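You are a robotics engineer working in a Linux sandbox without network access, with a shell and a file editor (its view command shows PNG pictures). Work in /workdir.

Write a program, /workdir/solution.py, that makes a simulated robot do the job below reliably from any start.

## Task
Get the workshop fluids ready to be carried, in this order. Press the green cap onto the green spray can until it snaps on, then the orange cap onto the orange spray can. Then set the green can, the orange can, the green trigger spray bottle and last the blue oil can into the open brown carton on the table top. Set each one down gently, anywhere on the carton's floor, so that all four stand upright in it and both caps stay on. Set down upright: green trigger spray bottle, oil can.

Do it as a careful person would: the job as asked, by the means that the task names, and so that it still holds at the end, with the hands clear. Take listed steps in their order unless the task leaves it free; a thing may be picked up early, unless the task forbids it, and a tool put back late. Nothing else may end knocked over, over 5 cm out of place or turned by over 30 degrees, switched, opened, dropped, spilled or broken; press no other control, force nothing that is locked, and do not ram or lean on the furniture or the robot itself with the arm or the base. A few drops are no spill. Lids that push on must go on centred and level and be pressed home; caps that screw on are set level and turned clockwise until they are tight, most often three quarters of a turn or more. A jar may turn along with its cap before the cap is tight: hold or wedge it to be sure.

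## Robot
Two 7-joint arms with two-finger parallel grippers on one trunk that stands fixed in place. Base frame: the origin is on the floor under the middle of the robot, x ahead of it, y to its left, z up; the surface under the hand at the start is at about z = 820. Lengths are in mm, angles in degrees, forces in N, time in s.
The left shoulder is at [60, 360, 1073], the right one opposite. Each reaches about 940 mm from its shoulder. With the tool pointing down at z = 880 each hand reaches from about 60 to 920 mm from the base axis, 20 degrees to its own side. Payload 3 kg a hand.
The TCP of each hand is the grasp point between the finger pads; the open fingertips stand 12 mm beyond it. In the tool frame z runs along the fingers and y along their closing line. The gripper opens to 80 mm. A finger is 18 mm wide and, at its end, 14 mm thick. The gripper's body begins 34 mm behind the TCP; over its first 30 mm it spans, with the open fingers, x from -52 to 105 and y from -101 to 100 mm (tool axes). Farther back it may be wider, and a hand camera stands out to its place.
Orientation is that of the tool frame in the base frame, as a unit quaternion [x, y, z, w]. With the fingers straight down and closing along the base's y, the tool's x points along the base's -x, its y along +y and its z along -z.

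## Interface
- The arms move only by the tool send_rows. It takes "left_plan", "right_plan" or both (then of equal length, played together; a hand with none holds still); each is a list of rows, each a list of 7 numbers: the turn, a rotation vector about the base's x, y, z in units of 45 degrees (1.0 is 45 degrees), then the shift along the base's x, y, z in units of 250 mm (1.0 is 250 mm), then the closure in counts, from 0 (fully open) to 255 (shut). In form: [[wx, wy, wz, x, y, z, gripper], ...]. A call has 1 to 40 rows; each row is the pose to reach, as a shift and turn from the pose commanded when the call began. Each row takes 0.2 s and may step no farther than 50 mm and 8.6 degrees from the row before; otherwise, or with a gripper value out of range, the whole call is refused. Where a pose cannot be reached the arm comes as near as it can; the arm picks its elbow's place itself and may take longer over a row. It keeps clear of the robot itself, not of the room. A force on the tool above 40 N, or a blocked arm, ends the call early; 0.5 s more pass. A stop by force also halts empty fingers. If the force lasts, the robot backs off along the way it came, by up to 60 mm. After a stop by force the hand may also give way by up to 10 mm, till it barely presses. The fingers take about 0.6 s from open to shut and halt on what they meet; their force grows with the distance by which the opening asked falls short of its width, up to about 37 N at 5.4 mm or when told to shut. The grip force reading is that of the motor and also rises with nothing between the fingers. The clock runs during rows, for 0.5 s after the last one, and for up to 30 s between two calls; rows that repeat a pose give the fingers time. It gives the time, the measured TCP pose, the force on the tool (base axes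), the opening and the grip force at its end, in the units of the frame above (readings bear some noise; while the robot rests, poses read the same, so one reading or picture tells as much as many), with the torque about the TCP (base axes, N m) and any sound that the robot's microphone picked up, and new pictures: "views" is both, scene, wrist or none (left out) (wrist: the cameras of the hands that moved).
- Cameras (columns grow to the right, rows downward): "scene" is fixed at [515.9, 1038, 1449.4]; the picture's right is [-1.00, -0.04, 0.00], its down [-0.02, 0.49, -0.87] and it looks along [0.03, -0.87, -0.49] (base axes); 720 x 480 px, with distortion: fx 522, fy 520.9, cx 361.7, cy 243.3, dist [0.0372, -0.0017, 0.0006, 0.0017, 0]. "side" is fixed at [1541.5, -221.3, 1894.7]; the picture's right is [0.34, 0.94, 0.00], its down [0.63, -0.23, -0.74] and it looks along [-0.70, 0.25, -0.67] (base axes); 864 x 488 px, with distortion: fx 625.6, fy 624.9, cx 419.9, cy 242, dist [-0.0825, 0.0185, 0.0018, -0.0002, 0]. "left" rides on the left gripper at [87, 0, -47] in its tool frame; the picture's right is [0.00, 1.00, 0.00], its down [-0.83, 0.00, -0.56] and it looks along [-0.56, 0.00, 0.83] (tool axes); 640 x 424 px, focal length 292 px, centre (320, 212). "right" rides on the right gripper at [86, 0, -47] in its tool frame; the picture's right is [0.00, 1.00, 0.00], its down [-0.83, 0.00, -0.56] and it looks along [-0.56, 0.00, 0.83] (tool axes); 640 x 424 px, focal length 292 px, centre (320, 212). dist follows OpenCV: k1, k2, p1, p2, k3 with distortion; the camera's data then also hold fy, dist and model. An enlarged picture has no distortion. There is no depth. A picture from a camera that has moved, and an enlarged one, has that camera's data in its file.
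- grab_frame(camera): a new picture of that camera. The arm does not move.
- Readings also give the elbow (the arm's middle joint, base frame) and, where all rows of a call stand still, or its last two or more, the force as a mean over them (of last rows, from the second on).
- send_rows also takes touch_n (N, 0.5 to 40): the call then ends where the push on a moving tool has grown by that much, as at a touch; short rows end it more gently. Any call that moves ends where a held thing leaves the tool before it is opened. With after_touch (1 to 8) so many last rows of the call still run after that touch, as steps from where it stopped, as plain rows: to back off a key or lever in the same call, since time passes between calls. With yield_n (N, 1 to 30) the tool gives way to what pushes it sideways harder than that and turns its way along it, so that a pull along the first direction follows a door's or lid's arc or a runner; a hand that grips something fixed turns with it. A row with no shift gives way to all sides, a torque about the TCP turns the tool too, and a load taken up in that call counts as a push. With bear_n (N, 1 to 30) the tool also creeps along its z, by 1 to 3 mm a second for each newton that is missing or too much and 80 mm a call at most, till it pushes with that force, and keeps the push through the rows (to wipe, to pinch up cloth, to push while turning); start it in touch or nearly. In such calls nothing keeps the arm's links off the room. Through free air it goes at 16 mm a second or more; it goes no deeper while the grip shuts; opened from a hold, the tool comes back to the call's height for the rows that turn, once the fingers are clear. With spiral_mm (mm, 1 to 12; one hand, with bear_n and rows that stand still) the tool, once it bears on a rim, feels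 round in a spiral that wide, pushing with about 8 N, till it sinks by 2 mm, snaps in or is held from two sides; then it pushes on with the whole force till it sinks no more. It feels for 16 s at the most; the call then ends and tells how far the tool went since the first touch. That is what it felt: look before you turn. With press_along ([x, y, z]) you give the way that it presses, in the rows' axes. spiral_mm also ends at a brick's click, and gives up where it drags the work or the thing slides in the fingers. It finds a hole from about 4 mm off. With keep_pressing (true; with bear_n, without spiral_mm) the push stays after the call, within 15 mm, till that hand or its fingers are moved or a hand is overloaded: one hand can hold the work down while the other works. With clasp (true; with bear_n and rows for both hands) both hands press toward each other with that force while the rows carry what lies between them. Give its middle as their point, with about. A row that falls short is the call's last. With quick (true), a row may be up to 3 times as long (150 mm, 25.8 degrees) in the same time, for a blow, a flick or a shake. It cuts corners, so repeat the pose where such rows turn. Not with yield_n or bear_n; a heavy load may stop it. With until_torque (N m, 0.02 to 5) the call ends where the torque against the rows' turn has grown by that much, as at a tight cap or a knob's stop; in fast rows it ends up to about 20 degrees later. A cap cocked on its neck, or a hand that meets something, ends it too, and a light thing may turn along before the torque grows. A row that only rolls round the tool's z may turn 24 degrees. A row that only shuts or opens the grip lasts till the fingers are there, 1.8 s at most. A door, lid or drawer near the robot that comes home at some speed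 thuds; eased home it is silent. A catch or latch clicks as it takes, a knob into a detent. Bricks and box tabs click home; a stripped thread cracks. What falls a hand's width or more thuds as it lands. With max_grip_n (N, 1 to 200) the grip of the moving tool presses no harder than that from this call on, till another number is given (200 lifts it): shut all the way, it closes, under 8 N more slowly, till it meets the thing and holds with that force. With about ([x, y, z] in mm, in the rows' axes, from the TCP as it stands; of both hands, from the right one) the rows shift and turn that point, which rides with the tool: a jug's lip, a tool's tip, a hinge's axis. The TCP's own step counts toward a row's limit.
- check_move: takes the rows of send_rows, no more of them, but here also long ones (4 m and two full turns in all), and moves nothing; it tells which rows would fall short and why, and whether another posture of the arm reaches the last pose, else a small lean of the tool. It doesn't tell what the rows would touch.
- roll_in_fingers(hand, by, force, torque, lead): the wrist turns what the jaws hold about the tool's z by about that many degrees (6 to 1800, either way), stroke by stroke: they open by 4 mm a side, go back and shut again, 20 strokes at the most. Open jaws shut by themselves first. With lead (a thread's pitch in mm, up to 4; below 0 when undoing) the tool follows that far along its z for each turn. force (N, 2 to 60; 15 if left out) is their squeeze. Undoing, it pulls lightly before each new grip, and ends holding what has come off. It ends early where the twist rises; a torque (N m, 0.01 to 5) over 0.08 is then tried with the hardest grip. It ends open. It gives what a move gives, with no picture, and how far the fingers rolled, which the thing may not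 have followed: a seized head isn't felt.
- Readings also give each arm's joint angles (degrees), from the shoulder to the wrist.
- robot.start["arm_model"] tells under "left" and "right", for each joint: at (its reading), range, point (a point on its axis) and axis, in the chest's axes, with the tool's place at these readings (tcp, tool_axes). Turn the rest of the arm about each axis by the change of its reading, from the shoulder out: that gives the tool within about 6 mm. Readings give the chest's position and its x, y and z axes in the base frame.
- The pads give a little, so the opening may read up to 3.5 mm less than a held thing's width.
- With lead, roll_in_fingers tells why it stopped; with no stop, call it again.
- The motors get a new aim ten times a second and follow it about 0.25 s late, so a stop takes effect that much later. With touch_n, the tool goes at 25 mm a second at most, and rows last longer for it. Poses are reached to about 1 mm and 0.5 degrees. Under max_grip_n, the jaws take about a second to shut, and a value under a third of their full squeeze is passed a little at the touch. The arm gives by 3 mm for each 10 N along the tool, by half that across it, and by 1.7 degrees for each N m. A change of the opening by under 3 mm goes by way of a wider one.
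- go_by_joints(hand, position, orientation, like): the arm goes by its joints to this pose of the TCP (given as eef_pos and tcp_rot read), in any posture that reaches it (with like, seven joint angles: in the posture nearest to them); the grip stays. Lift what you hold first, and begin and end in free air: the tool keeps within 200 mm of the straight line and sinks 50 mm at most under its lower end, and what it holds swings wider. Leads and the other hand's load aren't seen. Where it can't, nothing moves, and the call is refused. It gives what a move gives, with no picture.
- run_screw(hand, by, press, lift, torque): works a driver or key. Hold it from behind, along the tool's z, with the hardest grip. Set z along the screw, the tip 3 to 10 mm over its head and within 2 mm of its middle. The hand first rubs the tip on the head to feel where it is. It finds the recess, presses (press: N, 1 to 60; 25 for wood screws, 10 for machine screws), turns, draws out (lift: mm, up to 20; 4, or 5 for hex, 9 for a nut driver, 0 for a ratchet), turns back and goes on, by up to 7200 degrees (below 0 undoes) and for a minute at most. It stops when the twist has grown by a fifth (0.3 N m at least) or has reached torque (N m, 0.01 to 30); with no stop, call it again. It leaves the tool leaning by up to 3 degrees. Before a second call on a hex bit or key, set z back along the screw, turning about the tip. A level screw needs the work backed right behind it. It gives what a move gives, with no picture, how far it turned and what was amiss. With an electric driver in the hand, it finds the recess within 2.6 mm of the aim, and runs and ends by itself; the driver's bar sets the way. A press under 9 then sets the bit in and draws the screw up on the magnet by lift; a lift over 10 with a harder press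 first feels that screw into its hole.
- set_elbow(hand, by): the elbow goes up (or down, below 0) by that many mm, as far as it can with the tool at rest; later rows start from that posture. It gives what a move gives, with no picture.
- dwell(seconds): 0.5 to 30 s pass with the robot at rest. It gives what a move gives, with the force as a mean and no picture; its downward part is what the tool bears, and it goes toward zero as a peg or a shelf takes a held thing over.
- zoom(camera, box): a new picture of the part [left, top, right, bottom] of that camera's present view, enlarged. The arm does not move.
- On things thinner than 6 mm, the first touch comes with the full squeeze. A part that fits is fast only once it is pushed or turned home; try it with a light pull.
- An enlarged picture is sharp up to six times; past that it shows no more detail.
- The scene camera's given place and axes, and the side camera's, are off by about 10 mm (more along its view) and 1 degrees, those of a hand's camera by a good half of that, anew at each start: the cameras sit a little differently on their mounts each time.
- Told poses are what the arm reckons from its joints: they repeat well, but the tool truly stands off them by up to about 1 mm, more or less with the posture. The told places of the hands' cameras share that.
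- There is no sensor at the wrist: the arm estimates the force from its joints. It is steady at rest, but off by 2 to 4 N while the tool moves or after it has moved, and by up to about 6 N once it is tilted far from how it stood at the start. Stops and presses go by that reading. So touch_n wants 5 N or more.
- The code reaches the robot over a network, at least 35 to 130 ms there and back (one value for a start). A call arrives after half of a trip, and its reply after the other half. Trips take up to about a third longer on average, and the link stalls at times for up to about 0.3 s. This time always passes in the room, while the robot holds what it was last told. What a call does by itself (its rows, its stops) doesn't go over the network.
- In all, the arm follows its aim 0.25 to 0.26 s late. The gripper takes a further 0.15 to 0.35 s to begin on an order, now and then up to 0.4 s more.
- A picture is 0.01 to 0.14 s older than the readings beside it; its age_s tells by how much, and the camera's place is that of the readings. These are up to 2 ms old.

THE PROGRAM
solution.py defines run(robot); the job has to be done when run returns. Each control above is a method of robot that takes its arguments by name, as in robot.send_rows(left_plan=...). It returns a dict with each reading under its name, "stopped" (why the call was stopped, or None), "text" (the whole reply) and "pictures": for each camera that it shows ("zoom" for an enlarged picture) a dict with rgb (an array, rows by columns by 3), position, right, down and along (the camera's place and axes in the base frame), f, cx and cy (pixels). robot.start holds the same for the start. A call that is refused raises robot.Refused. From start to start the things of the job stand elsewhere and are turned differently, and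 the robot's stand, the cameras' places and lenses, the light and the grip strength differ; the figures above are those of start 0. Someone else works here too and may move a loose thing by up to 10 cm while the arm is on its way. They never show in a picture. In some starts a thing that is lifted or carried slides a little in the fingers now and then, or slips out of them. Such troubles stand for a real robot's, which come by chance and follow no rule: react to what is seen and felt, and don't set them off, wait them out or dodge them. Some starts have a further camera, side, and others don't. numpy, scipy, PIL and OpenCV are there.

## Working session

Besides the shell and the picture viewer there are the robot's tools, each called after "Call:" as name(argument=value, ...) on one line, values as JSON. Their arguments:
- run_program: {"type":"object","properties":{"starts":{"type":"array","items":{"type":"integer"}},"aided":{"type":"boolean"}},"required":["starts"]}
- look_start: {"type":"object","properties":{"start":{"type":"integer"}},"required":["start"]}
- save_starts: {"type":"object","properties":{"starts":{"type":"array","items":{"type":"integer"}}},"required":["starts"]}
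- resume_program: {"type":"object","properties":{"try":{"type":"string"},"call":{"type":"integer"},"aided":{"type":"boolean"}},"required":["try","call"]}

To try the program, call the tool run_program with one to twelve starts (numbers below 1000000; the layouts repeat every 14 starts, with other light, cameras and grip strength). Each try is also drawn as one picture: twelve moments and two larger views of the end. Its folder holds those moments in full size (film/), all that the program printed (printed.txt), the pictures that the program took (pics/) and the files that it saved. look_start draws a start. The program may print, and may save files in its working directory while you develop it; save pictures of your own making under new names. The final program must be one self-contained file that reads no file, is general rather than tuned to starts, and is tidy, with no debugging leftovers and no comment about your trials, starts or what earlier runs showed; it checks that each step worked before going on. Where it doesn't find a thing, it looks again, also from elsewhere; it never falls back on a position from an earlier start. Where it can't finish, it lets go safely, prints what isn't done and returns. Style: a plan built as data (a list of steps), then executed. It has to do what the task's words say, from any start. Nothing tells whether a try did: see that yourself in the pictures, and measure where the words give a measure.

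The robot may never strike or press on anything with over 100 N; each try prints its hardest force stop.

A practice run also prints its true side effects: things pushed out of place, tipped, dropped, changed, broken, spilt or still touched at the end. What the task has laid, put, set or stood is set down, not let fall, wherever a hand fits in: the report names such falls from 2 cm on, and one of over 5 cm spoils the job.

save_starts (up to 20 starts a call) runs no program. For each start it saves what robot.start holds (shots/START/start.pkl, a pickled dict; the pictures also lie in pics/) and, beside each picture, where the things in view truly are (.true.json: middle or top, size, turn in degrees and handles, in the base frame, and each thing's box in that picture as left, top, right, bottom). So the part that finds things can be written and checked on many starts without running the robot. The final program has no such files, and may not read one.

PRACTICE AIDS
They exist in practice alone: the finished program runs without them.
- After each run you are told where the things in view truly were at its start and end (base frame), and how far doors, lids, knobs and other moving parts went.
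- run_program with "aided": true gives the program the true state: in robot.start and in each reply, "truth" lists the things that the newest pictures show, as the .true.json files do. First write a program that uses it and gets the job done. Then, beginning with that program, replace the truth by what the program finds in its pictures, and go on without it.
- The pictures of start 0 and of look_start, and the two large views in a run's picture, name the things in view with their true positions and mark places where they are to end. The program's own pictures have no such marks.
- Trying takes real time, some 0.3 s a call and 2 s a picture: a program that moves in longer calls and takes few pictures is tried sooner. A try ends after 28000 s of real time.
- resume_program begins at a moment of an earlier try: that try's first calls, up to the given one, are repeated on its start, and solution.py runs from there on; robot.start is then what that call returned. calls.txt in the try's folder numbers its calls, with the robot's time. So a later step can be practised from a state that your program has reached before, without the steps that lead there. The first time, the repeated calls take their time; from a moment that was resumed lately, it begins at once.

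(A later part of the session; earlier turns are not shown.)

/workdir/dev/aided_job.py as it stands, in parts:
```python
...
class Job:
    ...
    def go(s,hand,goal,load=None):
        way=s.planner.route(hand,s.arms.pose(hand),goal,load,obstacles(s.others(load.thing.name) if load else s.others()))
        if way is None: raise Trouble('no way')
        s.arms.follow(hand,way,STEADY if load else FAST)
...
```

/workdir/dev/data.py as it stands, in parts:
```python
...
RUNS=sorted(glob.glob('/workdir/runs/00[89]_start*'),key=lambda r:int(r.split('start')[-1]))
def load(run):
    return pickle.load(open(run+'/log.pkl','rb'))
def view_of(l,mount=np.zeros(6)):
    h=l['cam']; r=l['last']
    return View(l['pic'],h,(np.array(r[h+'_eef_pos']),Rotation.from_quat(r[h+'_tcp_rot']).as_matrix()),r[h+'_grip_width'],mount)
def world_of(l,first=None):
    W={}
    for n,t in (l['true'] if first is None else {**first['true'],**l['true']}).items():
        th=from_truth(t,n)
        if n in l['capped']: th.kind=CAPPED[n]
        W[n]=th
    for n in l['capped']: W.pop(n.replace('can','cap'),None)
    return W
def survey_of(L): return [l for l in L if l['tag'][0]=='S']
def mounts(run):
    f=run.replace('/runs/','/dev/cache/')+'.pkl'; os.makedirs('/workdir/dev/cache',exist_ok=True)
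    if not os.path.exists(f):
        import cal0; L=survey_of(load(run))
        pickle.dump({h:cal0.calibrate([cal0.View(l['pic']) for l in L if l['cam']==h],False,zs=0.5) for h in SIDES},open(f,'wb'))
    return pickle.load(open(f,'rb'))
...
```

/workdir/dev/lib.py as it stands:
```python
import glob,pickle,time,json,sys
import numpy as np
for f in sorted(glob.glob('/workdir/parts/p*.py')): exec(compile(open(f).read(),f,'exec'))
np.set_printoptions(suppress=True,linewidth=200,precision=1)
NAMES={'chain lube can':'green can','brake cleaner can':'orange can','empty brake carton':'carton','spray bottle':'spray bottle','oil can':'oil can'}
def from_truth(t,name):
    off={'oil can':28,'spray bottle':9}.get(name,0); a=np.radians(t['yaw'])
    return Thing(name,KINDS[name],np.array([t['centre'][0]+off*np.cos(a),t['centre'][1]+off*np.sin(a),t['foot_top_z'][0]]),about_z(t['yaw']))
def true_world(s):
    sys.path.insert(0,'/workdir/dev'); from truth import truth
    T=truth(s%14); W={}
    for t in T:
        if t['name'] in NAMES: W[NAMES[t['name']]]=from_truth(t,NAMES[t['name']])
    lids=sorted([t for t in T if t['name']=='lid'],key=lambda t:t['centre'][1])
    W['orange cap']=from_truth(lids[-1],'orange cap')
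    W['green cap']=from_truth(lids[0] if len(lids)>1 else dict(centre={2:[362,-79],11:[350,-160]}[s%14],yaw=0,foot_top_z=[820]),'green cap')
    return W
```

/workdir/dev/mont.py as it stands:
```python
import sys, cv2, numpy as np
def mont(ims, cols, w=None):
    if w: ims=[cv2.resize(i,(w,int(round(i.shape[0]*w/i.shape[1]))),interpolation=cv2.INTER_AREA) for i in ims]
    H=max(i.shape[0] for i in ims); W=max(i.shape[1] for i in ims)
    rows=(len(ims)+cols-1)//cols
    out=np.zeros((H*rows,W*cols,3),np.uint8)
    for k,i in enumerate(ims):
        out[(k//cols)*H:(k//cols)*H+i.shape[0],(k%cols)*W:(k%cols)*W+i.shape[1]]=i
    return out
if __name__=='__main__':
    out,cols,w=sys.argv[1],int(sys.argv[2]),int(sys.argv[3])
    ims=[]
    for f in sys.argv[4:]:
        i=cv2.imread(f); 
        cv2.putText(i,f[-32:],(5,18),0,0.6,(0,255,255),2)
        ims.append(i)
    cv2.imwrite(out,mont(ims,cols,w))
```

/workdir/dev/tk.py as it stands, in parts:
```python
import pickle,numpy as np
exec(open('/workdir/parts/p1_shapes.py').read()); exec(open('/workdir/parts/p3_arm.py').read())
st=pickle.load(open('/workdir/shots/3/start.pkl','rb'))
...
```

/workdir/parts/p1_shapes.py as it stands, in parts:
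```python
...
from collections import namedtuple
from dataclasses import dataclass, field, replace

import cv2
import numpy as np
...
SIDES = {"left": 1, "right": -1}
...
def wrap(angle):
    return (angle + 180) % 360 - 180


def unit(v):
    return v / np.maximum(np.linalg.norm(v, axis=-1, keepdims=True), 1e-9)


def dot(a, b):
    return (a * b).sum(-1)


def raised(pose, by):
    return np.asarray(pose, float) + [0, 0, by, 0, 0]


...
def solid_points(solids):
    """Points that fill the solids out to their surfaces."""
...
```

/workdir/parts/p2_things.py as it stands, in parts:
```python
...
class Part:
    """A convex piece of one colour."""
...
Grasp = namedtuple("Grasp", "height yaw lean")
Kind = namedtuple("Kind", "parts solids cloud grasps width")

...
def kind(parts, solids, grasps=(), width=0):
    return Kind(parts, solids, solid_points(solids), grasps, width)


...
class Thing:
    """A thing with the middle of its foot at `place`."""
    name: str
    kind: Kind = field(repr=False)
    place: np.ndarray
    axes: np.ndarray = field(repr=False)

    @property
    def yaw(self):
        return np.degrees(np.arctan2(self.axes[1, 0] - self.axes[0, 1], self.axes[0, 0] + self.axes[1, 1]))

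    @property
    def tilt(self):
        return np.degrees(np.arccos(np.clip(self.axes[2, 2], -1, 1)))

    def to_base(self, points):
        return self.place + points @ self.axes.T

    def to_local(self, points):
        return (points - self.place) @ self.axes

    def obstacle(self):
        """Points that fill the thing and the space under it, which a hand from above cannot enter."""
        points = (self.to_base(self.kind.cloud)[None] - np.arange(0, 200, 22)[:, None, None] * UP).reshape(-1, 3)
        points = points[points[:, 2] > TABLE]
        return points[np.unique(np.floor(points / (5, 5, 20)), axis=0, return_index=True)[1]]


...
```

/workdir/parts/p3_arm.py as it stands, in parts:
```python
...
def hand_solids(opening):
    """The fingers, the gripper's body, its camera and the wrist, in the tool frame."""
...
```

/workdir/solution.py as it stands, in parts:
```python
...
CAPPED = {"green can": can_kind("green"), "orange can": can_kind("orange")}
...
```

View /workdir/dev/m1.png

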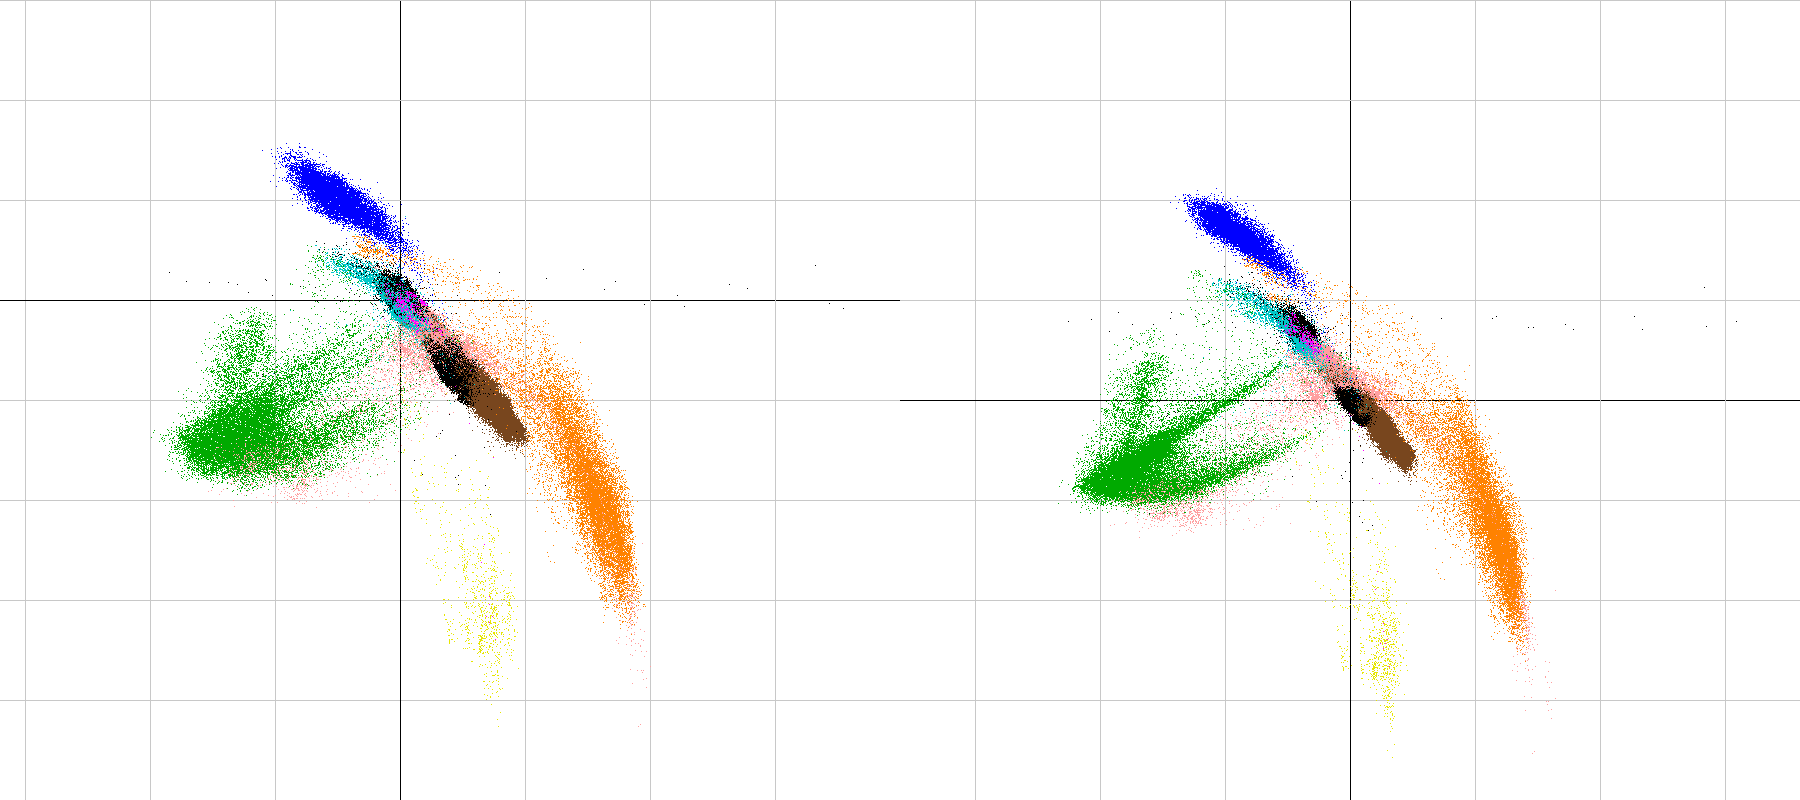

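```bash
cd /workdir; python3 - <<'EOF'
p='parts/p1_shapes.py'; s=open(p).read()
s=s.replace("from dataclasses import dataclass, field, replace\n","from dataclasses import dataclass, field, replace\nfrom functools import cached_property\n")
s=s.replace('''def raised(pose, by):''','''def ramp(value, zero, one):
    return np.clip((value - zero) / (one - zero), 0, 1)


def raised(pose, by):''')
open(p,'w').write(s)
EOF
cat > parts/p5_camera.py <<'EOF'
# ---------------------------------------------------------------- pictures

HUES = ("green", "orange", "blue", "yellow", "grey", "brown")
VIVID = HUES[:4]


def finger_kind(opening):
    """The two fingers and their links in the tool frame, a little too large."""
    parts = []
    for side in (1, -1):
        tip = [(x, y, z) for x in (-11, 11) for y in (-3, 16) for z in (-18, 13)]
        link = [(x, y, z) for x in (-12, 13) for y, z in ((0, -2), (18, 4), (0, -50), (48, -50))]
        parts += [Part("hand", np.add(points, (0, opening / 2, 0)) * (1, side, 1)) for points in (tip, link)]
    return kind(parts, hand_solids(opening)[-4:])


def sample(image, pixels):
    pixels = np.float32(pixels)
    return cv2.remap(image, pixels[..., 0], pixels[..., 1], cv2.INTER_LINEAR, borderMode=cv2.BORDER_REPLICATE)


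@dataclass
class Camera:
    """How a hand's camera is turned and shifted against its told place, and the tint that the bench has in it."""
    mount: np.ndarray = field(default_factory=lambda: np.zeros(6))
    bench: np.ndarray = field(default_factory=lambda: np.zeros(2))


class View:
    """One picture of a hand's camera."""

    def __init__(self, picture, camera, tool, opening):
        self.camera, self.rgb = camera, picture["rgb"]
        self.size = np.array(self.rgb.shape[1::-1])
        self.focal, self.middle = picture["f"], np.array([picture["cx"], picture["cy"]])
        axes = Rotation.from_matrix(np.transpose([picture["right"], picture["down"], picture["along"]]))
        self.told = np.array(picture["position"]), axes.as_matrix()
        self.fingers = Thing("hand", finger_kind(opening), *tool)
        self.remount(camera.mount)

    def remount(self, mount):
        place, axes = self.told
        self.eye = place + axes @ mount[3:6]
        self.axes = axes @ Rotation.from_rotvec(mount[:3], degrees=True).as_matrix()

    @cached_property
    def shades(self):
        """The logarithms of the brightness, of red over green and of blue over green."""
        red, green, blue = cv2.split(cv2.GaussianBlur(np.float32(self.rgb), (0, 0), 0.8))
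        return cv2.merge([np.log((red + green + blue) / 3 + 25),
                          np.log((red + 6) / (green + 6)), np.log((blue + 6) / (green + 6))])

    @cached_property
    def hues(self):
        """For each of the hues, how surely each pixel has it."""
        red, blue = cv2.split(self.shades[..., 1:] - np.float32(self.camera.bench))
        warmth, redness = 0.55 * red - 0.83 * blue, 0.83 * red + 0.55 * blue
        dull = ramp(np.abs(redness), 0.2, 0.1)
        return {"green": ramp(redness, -0.15, -0.33) * ramp(red, -0.08, -0.22),
                "orange": ramp(red, 0.27, 0.40) * ramp(blue, 0.2, 0.05),
                "blue": ramp(blue, 0.50, 0.66) * ramp(red, 0, -0.1),
                "yellow": ramp(blue, -0.45, -0.7) * ramp(np.abs(red - 0.05), 0.33, 0.22),
                "grey": ramp(warmth, -0.12, -0.24) * dull,
                "brown": ramp(warmth, 0.05, 0.14) * ramp(red, 0.40, 0.30) * dull}

    def depth(self, points):
        return (points - self.eye) @ self.axes[:, 2]

    def project(self, points):
        local = (points - self.eye) @ self.axes
        return self.middle + self.focal * local[..., :2] / np.maximum(local[..., 2:], 1)

    def rays(self, pixels):
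        flat = (pixels - self.middle) / self.focal
        return unit(np.concatenate([flat, np.ones_like(flat[..., :1])], -1)) @ self.axes.T

    def on_level(self, pixels, height):
        rays = self.rays(pixels)
        return self.eye + rays * (height - self.eye[2]) / rays[..., 2:]

    def shows(self, pixels, margin=2):
        return ((pixels > margin) & (pixels < self.size - 1 - margin)).all(-1)

    def first_hits(self, pixels, things):
        """For each pixel, the number of the part that it shows (-1 for none) and that part's distance."""
        rays = self.rays(pixels)
        depths = np.array([part.depths(thing.to_local(self.eye), rays @ thing.axes)
                           for thing in things for part in thing.kind.parts])
        nearest = depths.min(0)
        return np.where(np.isfinite(nearest), depths.argmin(0), -1), nearest

    def uncovered(self, things):
        """An image that is 0 where the fingers or these things are seen, and 1 elsewhere."""
        image = np.ones(self.rgb.shape[:2], np.float32)
        for thing in [self.fingers, *things]:
            for part in thing.kind.parts:
                points = thing.to_base(part.points)
                points = points[self.depth(points) > 5]
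                if len(points) > 2:
                    cv2.fillConvexPoly(image, cv2.convexHull(np.int32(self.project(points).round())), 0)
        return image
EOF
cat > parts/p6_find.py <<'EOF'
# ---------------------------------------------------------------- finding things

Fit = namedtuple("Fit", "thing support colour size")

CHANNEL_GAINS = np.float32([1.0, 1.4, 0.9])
FAINT_EDGE = 0.03


def silhouette(view, part, thing):
    """Points along the part's outline as the view sees it, and the outward normals in the picture."""
    corners = thing.to_base(part.points)
    depth = view.depth(corners)
    pixels = view.project(corners)
    if depth.min() < 10 or (pixels.max(0) < 0).any() or (pixels.min(0) > view.size).any():
        return np.empty((0, 3)), np.empty((0, 2))
    first = cv2.convexHull(np.float32(pixels), returnPoints=False)[:, 0]
    second = np.roll(first, -1)
    sides = pixels[second] - pixels[first]
    ends = np.r_[0, np.cumsum(np.linalg.norm(sides, axis=1))]
    spacing = max(3.5, min(part.radius, 60) / 12 * view.focal / depth.mean())
    along = np.arange(spacing / 2, ends[-1], spacing)
    k = np.searchsorted(ends, along) - 1
    share = (along - ends[k]) / (ends[k + 1] - ends[k])
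    near, far = (1 - share) / depth[first[k]], share / depth[second[k]]
    points = corners[first[k]] + (far / (near + far))[:, None] * (corners[second[k]] - corners[first[k]])
    return points, unit(sides[k])[:, ::-1] * [1, -1]


class Edges:
    """The visible outline of a thing's model in some views, and the edges that the pictures show across it."""

    def __init__(self, thing, views, others, reach):
        self.thing = thing
        self.offsets = np.arange(-reach, reach + 0.1, 0.5)
        found = [self.trace(view, others) for view in views]
        self.motion, self.pixel, self.strength, self.inside = (np.concatenate(column) for column in zip(*found))

    def trace(self, view, others):
        thing, parts = self.thing, self.thing.kind.parts
        outlines = [silhouette(view, part, thing) for part in parts]
        points, normals = (np.concatenate(column) for column in zip(*outlines))
        owner = np.repeat(np.arange(len(parts)), [len(outline[0]) for outline in outlines])
        pixels = view.project(points)
        keep = view.shows(pixels, 4)
        if keep.any():
            scene = [thing, view.fingers, *others]
            colours = np.array([part.colour for one in scene for part in one.kind.parts] + [""])
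            probes = pixels + np.array([-0.6, 1.5, 4])[:, None, None] * normals
            hits, distance = (column.reshape(3, -1) for column in view.first_hits(probes.reshape(-1, 2), scene))
            keep &= (hits[0] == owner) & ((colours[hits[1]] != colours[owner]) | (colours[owner] == "brown"))
            keep &= ((hits[1:] < len(parts)) | (distance[1:] > distance[0])).all(0)
        if not keep.any():
            return np.empty((0, 6)), np.empty(0), np.empty((0, len(self.offsets))), np.empty(0)
        points, normals, owner, pixels = points[keep], normals[keep], owner[keep], pixels[keep]

        pixel = view.depth(points) / view.focal
        slant = dot(normals, pixels - view.middle) / view.focal
        across = np.c_[normals, -slant] @ view.axes.T
        motion = np.c_[across, np.cross(points - thing.middle, across) * np.pi / 180]

        line = pixels[:, None] + (self.offsets / pixel[:, None])[..., None] * normals[:, None]
        step = np.maximum(1, 0.4 / pixel)[:, None, None] * normals[:, None]
        side = step[..., ::-1] * [1, -1]
        patch = {(i, j): sample(view.shades, line + i * step + 1.5 * j * side) * CHANNEL_GAINS
                 for i in (-1, 1) for j in (-1, 1)}
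        over = ((patch[1, 1] + patch[1, -1] - patch[-1, 1] - patch[-1, -1]) ** 2).sum(-1) / 4
        beside = ((patch[1, 1] - patch[1, -1] + patch[-1, 1] - patch[-1, -1]) ** 2).sum(-1) / 4
        padded = np.pad(over, ((0, 0), (1, 1)), constant_values=np.inf)
        strength = over / (over + 2 * beside + (2 * FAINT_EDGE) ** 2)
        strength *= (over >= padded[:, :-2]) & (over > padded[:, 2:]) & view.shows(line)
        inside = np.full(len(points), np.nan)
        for hue in set(VIVID) & set(colours[owner]):
            rows = colours[owner] == hue
            within, without = (sample(view.hues[hue], line[rows] + k * step[rows]) for k in (-2.5, 2.5))
            strength[rows] *= 0.15 + 0.85 * ramp(within - without, 0, 0.6)
            inside[rows] = within[:, len(self.offsets) // 2]
        return motion, pixel, strength, inside

    def blur(self, slack):
        return np.hypot(slack, 0.6 * self.pixel)[:, None]

    def weights(self, step, slack):
        misses = self.offsets - (self.motion @ step)[:, None]
        return self.strength * np.exp(-0.5 * (misses / self.blur(slack)) ** 2)

    def support(self, step):
        """The share of the outline that lies on edges once the thing has made this step."""
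        return float(self.weights(step, 1.2).max(1).mean())

    def best_step(self, steps):
        """Of many steps, the one that lays most of the outline on edges."""
        near = np.maximum.reduce([np.roll(np.pad(self.strength, ((0, 0), (6, 6))), k, 1) * np.exp(-k * k / 24)
                                  for k in range(-5, 6)])
        rows = np.arange(len(near))[::len(near) // 700 + 1]
        cells = np.int32((np.float32(self.motion[rows] @ steps.T) - self.offsets[0]) * 2 + 6.5)
        return steps[near[rows[:, None], np.clip(cells, 0, near.shape[1] - 1)].sum(0).argmax()]

    def settle(self, step, freedom, slacks):
        """Draws the outline to the nearest edges; `freedom` is how far each of the six motions is likely to go."""
        for slack in slacks:
            weights = self.weights(step, slack)
            total = weights.sum(1) + 1e-9
            targets = weights @ self.offsets / total
            trust = 0.1 * total / (total + 0.15) / self.blur(slack)[:, 0] ** 2
            motion = self.motion * freedom
            step = freedom * np.linalg.solve(motion.T * trust @ motion + np.eye(6), motion.T @ (trust * targets))
        return step


def fit(thing, views, others, reach):
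    """Slides and turns a thing on its support, by up to about `reach`, till its outline lies on the edges."""
    spin = 0 if thing.is_round else np.degrees(reach / np.linalg.norm(thing.kind.cloud[:, :2], axis=1).max())
    freedom = np.array([reach, reach, 0, 0, 0, spin])
    shifts = np.arange(-(reach // 2), reach // 2 + 1) * 2
    steps = np.array([(x, y, 0, 0, 0, turn) for x in shifts for y in shifts
                      for turn in np.linspace(-spin, spin, 7 if spin else 1)])
    for span in (reach + 4, 5):
        edges = Edges(thing, views, others, span)
        if len(edges.pixel) < 12:
            return Fit(thing, 0.0, 0.0, 0)
        step = edges.settle(edges.best_step(steps), freedom, (1.5, 1.5, 1, 1, 0.7, 0.7))
        thing, steps = thing.moved(step), np.zeros((1, 6))
    vivid = edges.inside[np.isfinite(edges.inside)]
    return Fit(thing, edges.support(step), float(vivid.mean()) if len(vivid) else 1.0, len(edges.pixel))


class Bench:
    """Maps of level slices over the bench that tell what the views together see at each place."""
    CELL = 5.0
    XS, YS = np.arange(100, 1150, CELL), np.arange(-850, 850, CELL)

    def __init__(self, views, known):
        self.views = views
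        self.free = [view.uncovered(known) for view in views]
        self.slices = {}

    def warp(self, view, image, height, cell):
        corner = np.array([self.XS[0], self.YS[0], height]) - view.eye
        lens = np.array([[view.focal, 0, view.middle[0]], [0, view.focal, view.middle[1]], [0, 0, 1]])
        matrix = lens @ view.axes.T @ np.c_[[cell, 0, 0], [0, cell, 0], corner]
        size = tuple(int(len(axis) * self.CELL / cell) for axis in (self.XS, self.YS))
        return cv2.warpPerspective(image, matrix, size, flags=cv2.INTER_LINEAR | cv2.WARP_INVERSE_MAP)

    def slice(self, channel, height):
        """The share of the views that see a hue there or, for "edges", the direction in which they see edges."""
        if (channel, height) not in self.slices:
            total, count = 0, 0.7
            for view, free in zip(self.views, self.free):
                offset = np.stack([*np.meshgrid(self.XS, self.YS), np.full((len(self.YS), len(self.XS)), height)], -1)
                weight = self.warp(view, free, height, self.CELL) * (view.depth(offset) > 20)
                if channel == "edges":
                    fine = self.warp(view, view.shades, height, self.CELL / 3) * CHANNEL_GAINS
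                    slope = cv2.Sobel(fine, -1, 1, 0) + 1j * cv2.Sobel(fine, -1, 0, 1)
                    grain = (slope ** 2).sum(-1) / ((np.abs(slope) ** 2).sum(-1) + 0.3)
                    value = cv2.GaussianBlur(cv2.merge([grain.real, grain.imag]), (0, 0), 1.3)[::3, ::3] @ [1, 1j]
                else:
                    value = self.warp(view, view.hues[channel], height, self.CELL)
                total, count = total + weight * value, count + weight
            self.slices[channel, height] = total / count
        return self.slices[channel, height]

    def scores(self, marks, height):
        """For each place on the bench, how well the marks of a thing with its foot there agree with the views."""
        total = np.zeros((len(self.YS), len(self.XS)), np.float32)
        for channel, point, weight in marks:
            x, y = np.int32(np.round(point[:2] / self.CELL))
            grain = 2 if channel == "edges" else 12
            level = self.slice(channel, grain * round((height + point[2]) / grain))
            total[40:-40, 40:-40] += (weight * level[40 + y:y - 40 or None, 40 + x:x - 40 or None]).real
        return total
EOF
python3 - <<'EOF'
p='/workdir/parts/p2_things.py'; s=open(p).read()
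s=s.replace('''    def to_base(self, points):''','''    @property
    def middle(self):
        return self.to_base(self.kind.cloud.mean(0))

    @property
    def is_round(self):
        return bool(self.kind.round and abs(self.axes[2, 2]) > 0.99)

    def moved(self, step):
        """The thing after a shift and a turn (a rotation vector) about its middle."""
        turn = Rotation.from_rotvec(step[3:], degrees=True).as_matrix()
        return replace(self, place=self.middle + step[:3] + turn @ (self.place - self.middle), axes=turn @ self.axes)

    def to_base(self, points):''')
s=s.replace('Kind = namedtuple("Kind", "parts solids cloud grasps width")','Kind = namedtuple("Kind", "parts solids cloud round grasps width")')
s=s.replace("return Kind(parts, solids, solid_points(solids), grasps, width)","return Kind(parts, solids, solid_points(solids), all(box[3] == box[6] for box in solids), grasps, width)")
open(p,'w').write(s)
p='/workdir/dev/data.py'; s=open(p).read()
s=s.replace("def view_of(l,mount=np.zeros(6)):","def view_of(l,cam):")
s=s.replace("return View(l['pic'],h,(np.array(r[h+'_eef_pos']),Rotation.from_quat(r[h+'_tcp_rot']).as_matrix()),r[h+'_grip_width'],mount)","return View(l['pic'],cam[h],(np.array(r[h+'_eef_pos']),Rotation.from_quat(r[h+'_tcp_rot']).as_matrix()),r[h+'_grip_width'])")
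s+='''
def cams(run,L):
    M=mounts(run); C={h:Camera(M[h][:6]) for h in SIDES}
    for h in SIDES:
        c=np.concatenate([view_of(l,C).shades[::6,::6,1:].reshape(-1,2) for l in survey_of(L) if l['cam']==h])
        c=c[c[:,0]-c[:,1]>0.3]; m=np.median(c,0)
        for _ in range(8): m=c[np.linalg.norm(c-m,axis=1)<0.07].mean(0)
        C[h].bench=m
    return C
'''
open(p,'w').write(s)
EOF
cd dev; cat > t3.py <<'EOF'
exec(open('data.py').read())
rng=np.random.default_rng(0); R={}
for r in RUNS[:int(sys.argv[1])]:
    L=load(r); C=cams(r,L); S=survey_of(L); V=[view_of(l,C) for l in S]; W=world_of(S[-1])
    for n,t in W.items():
        t0=time.time(); f=fit(t.moved(np.r_[rng.uniform(-7,7,2),0,0,0,rng.uniform(-2,2)]),V,[o for o in W.values() if o is not t],10)
        d=t.to_local(f.thing.place)
        R.setdefault(('S',n),[]).append([*d[:2],*(f.thing.place-t.place)[:2],0 if t.is_round else wrap(f.thing.yaw-t.yaw),f.support,f.colour,f.size,time.time()-t0])
    for l in L:
        k=l['tag'].split(' ',1)
        if k[0] not in('hover','at','over','close','above'): continue
        W=world_of(l,S[-1]); n='carton' if k[0]=='above' else k[1]; t=W[n]; v=view_of(l,C)
        t0=time.time(); f=fit(t.moved(np.r_[rng.uniform(-5,5,2),0,0,0,rng.uniform(-2,2)]),[v],[o for o in W.values() if o is not t],8)
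        d=(f.thing.place-t.place)@v.fingers.axes
        R.setdefault((k[0],n),[]).append([*d[:2],*(f.thing.place-t.place)[:2],0 if t.is_round else wrap(f.thing.yaw-t.yaw),f.support,f.colour,f.size,time.time()-t0])
for k,x in R.items():
    x=np.array(x); print(str(k).ljust(26),'bias',x[:,:2].mean(0).round(1),'max',np.hypot(x[:,0],x[:,1]).max().round(1),'rms',np.sqrt((x[:,:2]**2).sum(1).mean()).round(1),'yaw',abs(x[:,4]).max().round(1),'sup %.2f %.2f col %.2f %.2f n %d %d t %.2f'%(x[:,5].min(),x[:,5].mean(),x[:,6].min(),x[:,6].mean(),x[:,7].min(),x[:,7].mean(),x[:,8].mean()))
EOF
export OPENBLAS_NUM_THREADS=1; time python3 t3.py 14
```

```text
('S', 'green can')         bias [0.5 0.1] max 3.1 rms 1.9 yaw 0.0 sup 0.50 0.56 col 1.00 1.00 n 385 495 t 0.05
('S', 'orange can')        bias [0.1 0.2] max 2.5 rms 1.2 yaw 0.0 sup 0.46 0.56 col 1.00 1.00 n 466 564 t 0.05
('S', 'carton')            bias [-0.1  0.1] max 3.0 rms 1.7 yaw 0.6 sup 0.46 0.55 col 1.00 1.00 n 2792 3317 t 0.11
('S', 'spray bottle')      bias [0.  0.2] max 2.1 rms 1.1 yaw 1.4 sup 0.43 0.49 col 0.70 0.77 n 731 1203 t 0.15
('S', 'oil can')           bias [ 0.4 -0.1] max 2.5 rms 1.4 yaw 0.6 sup 0.48 0.54 col 0.54 0.68 n 561 1323 t 0.12
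('S', 'green cap')         bias [ 1.5 -1.5] max 5.0 rms 3.1 yaw 0.0 sup 0.37 0.42 col 0.74 0.83 n 248 347 t 0.03
('S', 'orange cap')        bias [-0.3  0.1] max 2.7 rms 1.3 yaw 0.0 sup 0.41 0.52 col 0.59 0.81 n 259 313 t 0.03
('hover', 'green cap')     bias [-0.1  0.4] max 2.1 rms 1.2 yaw 0.0 sup 0.49 0.61 col 0.46 0.68 n 66 68 t 0.01
('at', 'green cap')        bias [-1.2  0.6] max 3.0 rms 1.7 yaw 0.0 sup 0.67 0.82 col 0.63 0.83 n 39 45 t 0.01
('over', 'green can')      bias [-0.3  0.2] max 2.8 rms 1.7 yaw 0.0 sup 0.65 0.71 col 1.00 1.00 n 81 110 t 0.01
('close', 'green can')     bias [-0.9  0.1] max 2.9 rms 1.8 yaw 0.0 sup 0.59 0.78 col 1.00 1.00 n 52 73 t 0.01
('hover', 'orange cap')    bias [-0.4  0.7] max 2.7 rms 1.4 yaw 0.0 sup 0.58 0.68 col 0.46 0.66 n 66 68 t 0.01
('at', 'orange cap')       bias [-1.7  0.6] max 4.2 rms 2.2 yaw 0.0 sup 0.66 0.80 col 0.60 0.81 n 42 49 t 0.01
('over', 'orange can')     bias [-0.7  0.5] max 2.5 rms 1.6 yaw 0.0 sup 0.67 0.73 col 1.00 1.00 n 61 110 t 0.01
('close', 'orange can')    bias [-1.3  0.4] max 3.2 rms 1.9 yaw 0.0 sup 0.65 0.77 col 1.00 1.00 n 43 73 t 0.01
('hover', 'green can')     bias [-0.7 -0.1] max 2.2 rms 1.4 yaw 0.0 sup 0.54 0.70 col 0.39 0.65 n 89 112 t 0.01
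('at', 'green can')        bias [-1.7  0.1] max 3.7 rms 2.1 yaw 0.0 sup 0.72 0.79 col 0.66 0.85 n 97 118 t 0.02
('above', 'carton')        bias [0.5 1.7] max 6.5 rms 3.5 yaw 2.8 sup 0.50 0.65 col 1.00 1.00 n 17 169 t 0.01
('hover', 'orange can')    bias [-1.3  0.6] max 3.6 rms 2.0 yaw 0.0 sup 0.70 0.79 col 0.53 0.73 n 113 120 t 0.01
('at', 'orange can')       bias [-1.7  0.8] max 4.4 rms 2.4 yaw 0.0 sup 0.71 0.78 col 0.63 0.82 n 109 122 t 0.02
('hover', 'spray bottle')  bias [-0.1  0.4] max 2.2 rms 1.3 yaw 0.7 sup 0.60 0.67 col 0.38 0.63 n 101 153 t 0.02
('at', 'spray bottle')     bias [-0.5  0.4] max 4.8 rms 1.8 yaw 0.8 sup 0.49 0.63 col 0.66 0.81 n 117 153 t 0.02
('hover', 'oil can')       bias [0.2 0.4] max 1.9 rms 1.2 yaw 0.5 sup 0.75 0.81 col 0.61 0.84 n 258 271 t 0.02
('at', 'oil can')          bias [-0.4  0.4] max 2.0 rms 1.2 yaw 0.9 sup 0.51 0.73 col 0.30 0.55 n 156 193 t 0.02
real	0m13.525s
user	0m13.043s
sys	0m0.328s
```

```bash
cd /workdir/dev; cat >> data.py <<'EOF'
def crop(v,t,others,size=380,pad=1.25,hue=None):
    P=v.project(t.to_base(np.concatenate([p.points for p in t.kind.parts]))); lo=np.maximum(P.min(0),0); hi=np.minimum(P.max(0),v.size); c=(lo+hi)/2; s=size/(max((hi-lo).max(),20)*pad)
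    A=np.array([[s,0,size/2-s*c[0]],[0,s,size/2-s*c[1]]])
    src=v.rgb[...,::-1] if hue is None else np.uint8(v.hues[hue]*255)[...,None].repeat(3,2)
    im=cv2.warpAffine(np.ascontiguousarray(src),A,(size,size),flags=cv2.INTER_CUBIC)
    for k,p in enumerate(t.kind.parts):
        pts,n=silhouette(v,p,t)
        if len(pts):
            q=v.project(pts); ok=v.first_hits(q-0.6*n,[t,v.fingers]+others)[0]==k
            for a in q[ok]: cv2.circle(im,tuple(np.int32((A@np.r_[a,1]).round())),1,(255,0,255),-1)
    return im
EOF
cat > t4.py <<'EOF'
exec(open('data.py').read())
ims=[]
for r in RUNS[2:4]:
    L=load(r); C=cams(r,L); S=survey_of(L)
    for l in L:
        if (l['tag'],l['cam']) in(('S0','right'),('S2','right'),('S4','right')) or l['tag'] in('hover green cap','hover orange cap'):
            W=world_of(l,S[-1]); v=view_of(l,C); n='orange cap' if 'orange' in l['tag'] else 'green cap'
            ims.append(crop(v,W[n],[],300)); 
            if l['tag'][0]=='h': ims[-1]=crop(v,W[n],[],300,hue=n.split()[0])
cv2.imwrite('m1.png',mont(ims,5))
EOF
python3 t4.py
```

```text
(no output)
```

View /workdir/dev/m1.png

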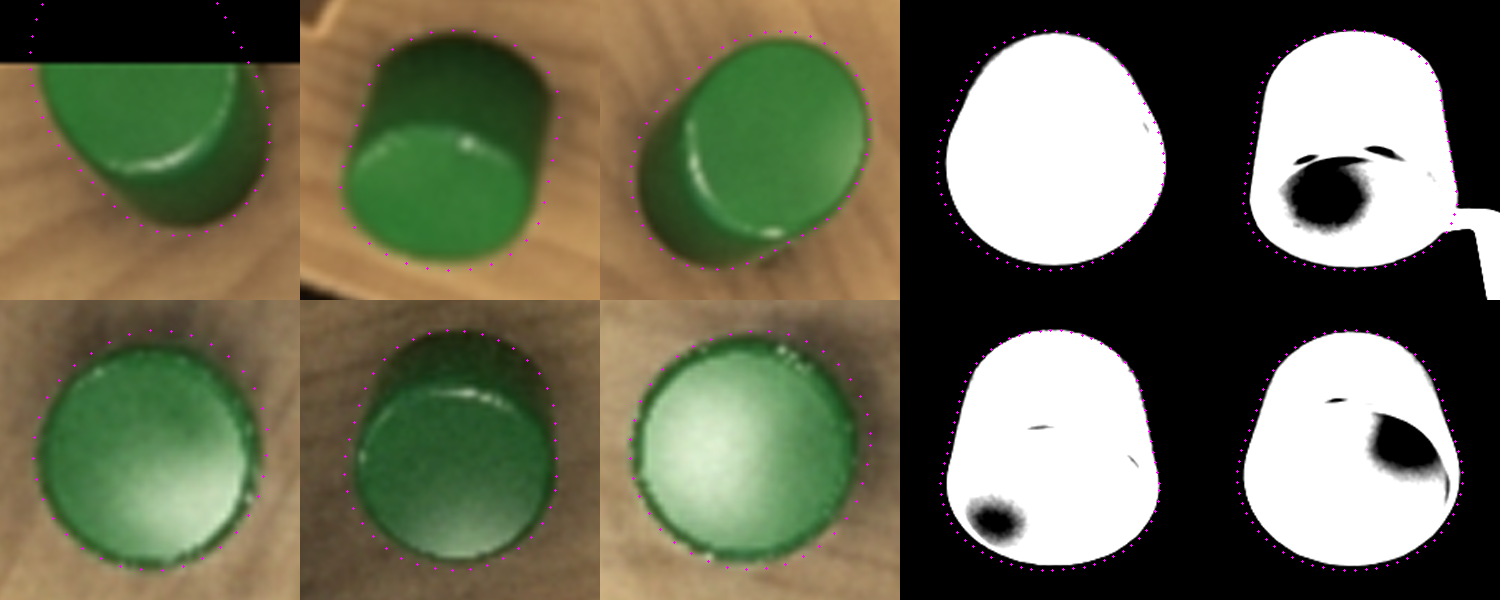

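```bash
cd /workdir/dev; cat > t5.py <<'EOF'
exec(open('data.py').read())
# residual by part and height, after a fit in each view
import collections
src=open('/workdir/parts/p6_find.py').read().replace("        pixel = view.depth(points) / view.focal\n","        pixel = view.depth(points) / view.focal; self.dbg=(thing.to_local(points),owner,normals)\n")
exec(src)
R=collections.defaultdict(list)
for r in RUNS:
    L=load(r); C=cams(r,L); S=survey_of(L)
    for l in L:
        W=world_of(l,S[-1]); v=view_of(l,C)
        if l['tag'].startswith(('lost','lifted')): continue
        for n,t in W.items():
            if n==l['held'] or (l['held'] or ' ').split()[:1]==n.split()[:1] or np.linalg.norm(t.middle-v.eye)>420: continue
            o=[o for o in W.values() if o is not t]; f=fit(t,[v],o,4)
            if f.size<50: continue
            e=Edges(f.thing,[v],o,5); w=e.weights(np.zeros(6),2); k=w.argmax(1); ok=w.max(1)>0.3
            P,own,_=e.dbg; name=n.split()[-1]+('+' if t.kind in CAPPED.values() else '') if n.split()[0] in('green','orange') else n
            for p,a,d,m in zip(P[ok],own[ok],e.offsets[k][ok],(e.motion[:,:3]@t.axes)[ok]):
                m=unit(m); R[name,a,int(p[2]//12)*12,'up' if m[2]>.5 else 'dn' if m[2]<-.5 else 'sd'].append(d)
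last=None
for k in sorted(R):
    if len(R[k])>60:
        if k[:2]!=last: print('\n',k[0],k[1],end=': '); last=k[:2]
        x=np.sort(R[k]); print('%d%s %.1f'%(k[2],k[3],x[len(x)//4:-len(x)//4].mean()),end=', ')
EOF
sed -i 's/t.kind in CAPPED.values()/any(t.kind is c for c in CAPPED.values())/' t5.py; export OPENBLAS_NUM_THREADS=1; time python3 t5.py
```

```text
 can 0: 0sd 0.0, 
 can 1: 120sd -0.8, 
 can 2: 144sd 0.3, 156sd -0.2, 
 can+ 0: 0dn -0.6, 0sd -0.1, 12sd 0.1, 24sd 0.1, 36sd 0.2, 48sd 0.3, 60sd 0.3, 72sd 0.3, 84sd 0.3, 96sd 0.3, 108sd 0.2, 120sd -0.1, 
 can+ 1: 120dn 0.1, 120sd -0.4, 
 can+ 2: 120dn 0.1, 120sd 0.0, 132sd -0.4, 144sd -0.5, 156sd -0.7, 168sd -1.1, 168up -1.3, 
 cap 0: 0sd -0.4, 12sd -0.8, 24sd -1.1, 36sd -1.2, 36up -1.3, 
 carton 0: 0dn -0.5, 0sd -0.6, 12sd -0.2, 24sd -0.1, 36sd -0.1, 48sd -0.1, 60sd -0.2, 72sd -0.0, 84sd -0.3, 84up -0.3, 
 carton 1: 0dn -0.2, 0sd -0.5, 12sd -0.3, 24sd -0.2, 36sd -0.2, 48sd -0.2, 60sd -0.2, 72sd 0.0, 84sd -0.3, 84up -0.2, 
 carton 2: 0dn 0.2, 0sd -0.0, 84sd -0.0, 84up -0.4, 
 carton 3: 0dn -0.5, 0sd 0.1, 84sd -0.0, 84up -0.6, 
 oil can 0: 0dn -0.9, 0sd -1.1, 12sd -0.5, 24sd -0.4, 36sd -0.5, 48sd -0.5, 60sd -0.7, 60up -0.2, 72up -0.3, 84up -1.1, 
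 oil can 1: 96dn -0.2, 96sd -0.0, 108sd 0.2, 108up -0.1, 
 oil can 2: 120sd -0.4, 120up -0.9, 
 oil can 3: 132sd 0.1, 144sd 0.1, 
 oil can 4: 144sd 0.2, 
 oil can 5: 156sd 0.2, 
 oil can 6: 168sd 0.2, 
 oil can 7: 168dn 0.4, 168sd 0.1, 180sd 0.0, 
 oil can 8: 180sd 0.2, 180up -0.5, 
 oil can 9: 180dn 0.1, 180sd 0.1, 180up -0.2, 
 oil can 10: 180dn -0.2, 180sd 0.1, 180up -0.0, 
 oil can 11: 120dn -0.2, 120sd 0.0, 120up -0.4, 132sd -0.1, 
 oil can 12: 120dn -0.4, 120sd 0.0, 120up -0.7, 132sd -0.1, 
 oil can 13: 120dn 0.2, 120sd -0.1, 120up -1.1, 
 oil can 14: 96dn 0.6, 96sd 0.6, 96up -0.9, 
 oil can 15: 96dn -0.1, 96up 0.1, 
 oil can 16: 84sd 0.1, 
 oil can 17: 36sd -0.1, 48sd 0.0, 60sd -0.0, 72sd -0.2, 
 oil can 18: 24sd -0.1, 
 oil can 19: 12dn 0.4, 
 spray bottle 0: 0dn -0.1, 0sd 0.4, 
 spray bottle 1: 12dn -0.1, 12sd 0.4, 24sd 0.4, 36sd 0.4, 48sd 0.5, 
 spray bottle 2: 60dn 0.1, 60sd 0.2, 72sd 0.1, 84sd 0.3, 96sd -0.1, 108sd 0.3, 120sd 0.8, 
 spray bottle 3: 132sd -0.1, 144sd -0.4, 
 spray bottle 4: 156dn -0.8, 156sd -0.0, 168sd -0.1, 
 spray bottle 6: 192dn -0.3, 192sd -0.6, 204sd -0.8, 216sd -0.3, 216up -0.6, 
 spray bottle 7: 180dn -0.6, 180sd -0.5, 192sd -0.2, 204sd -0.4, 216sd -0.3, 216up -0.8, 
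 spray bottle 8: 204dn -0.2, 204sd -0.5, 216sd -0.1, 216up -0.7, 
 spray bottle 9: 168sd -0.4, 180sd -0.5, 
 spray bottle 10: 156sd -0.8, 168sd -0.5, 
real	0m16.018s
user	0m15.543s
sys	0m0.348s
```

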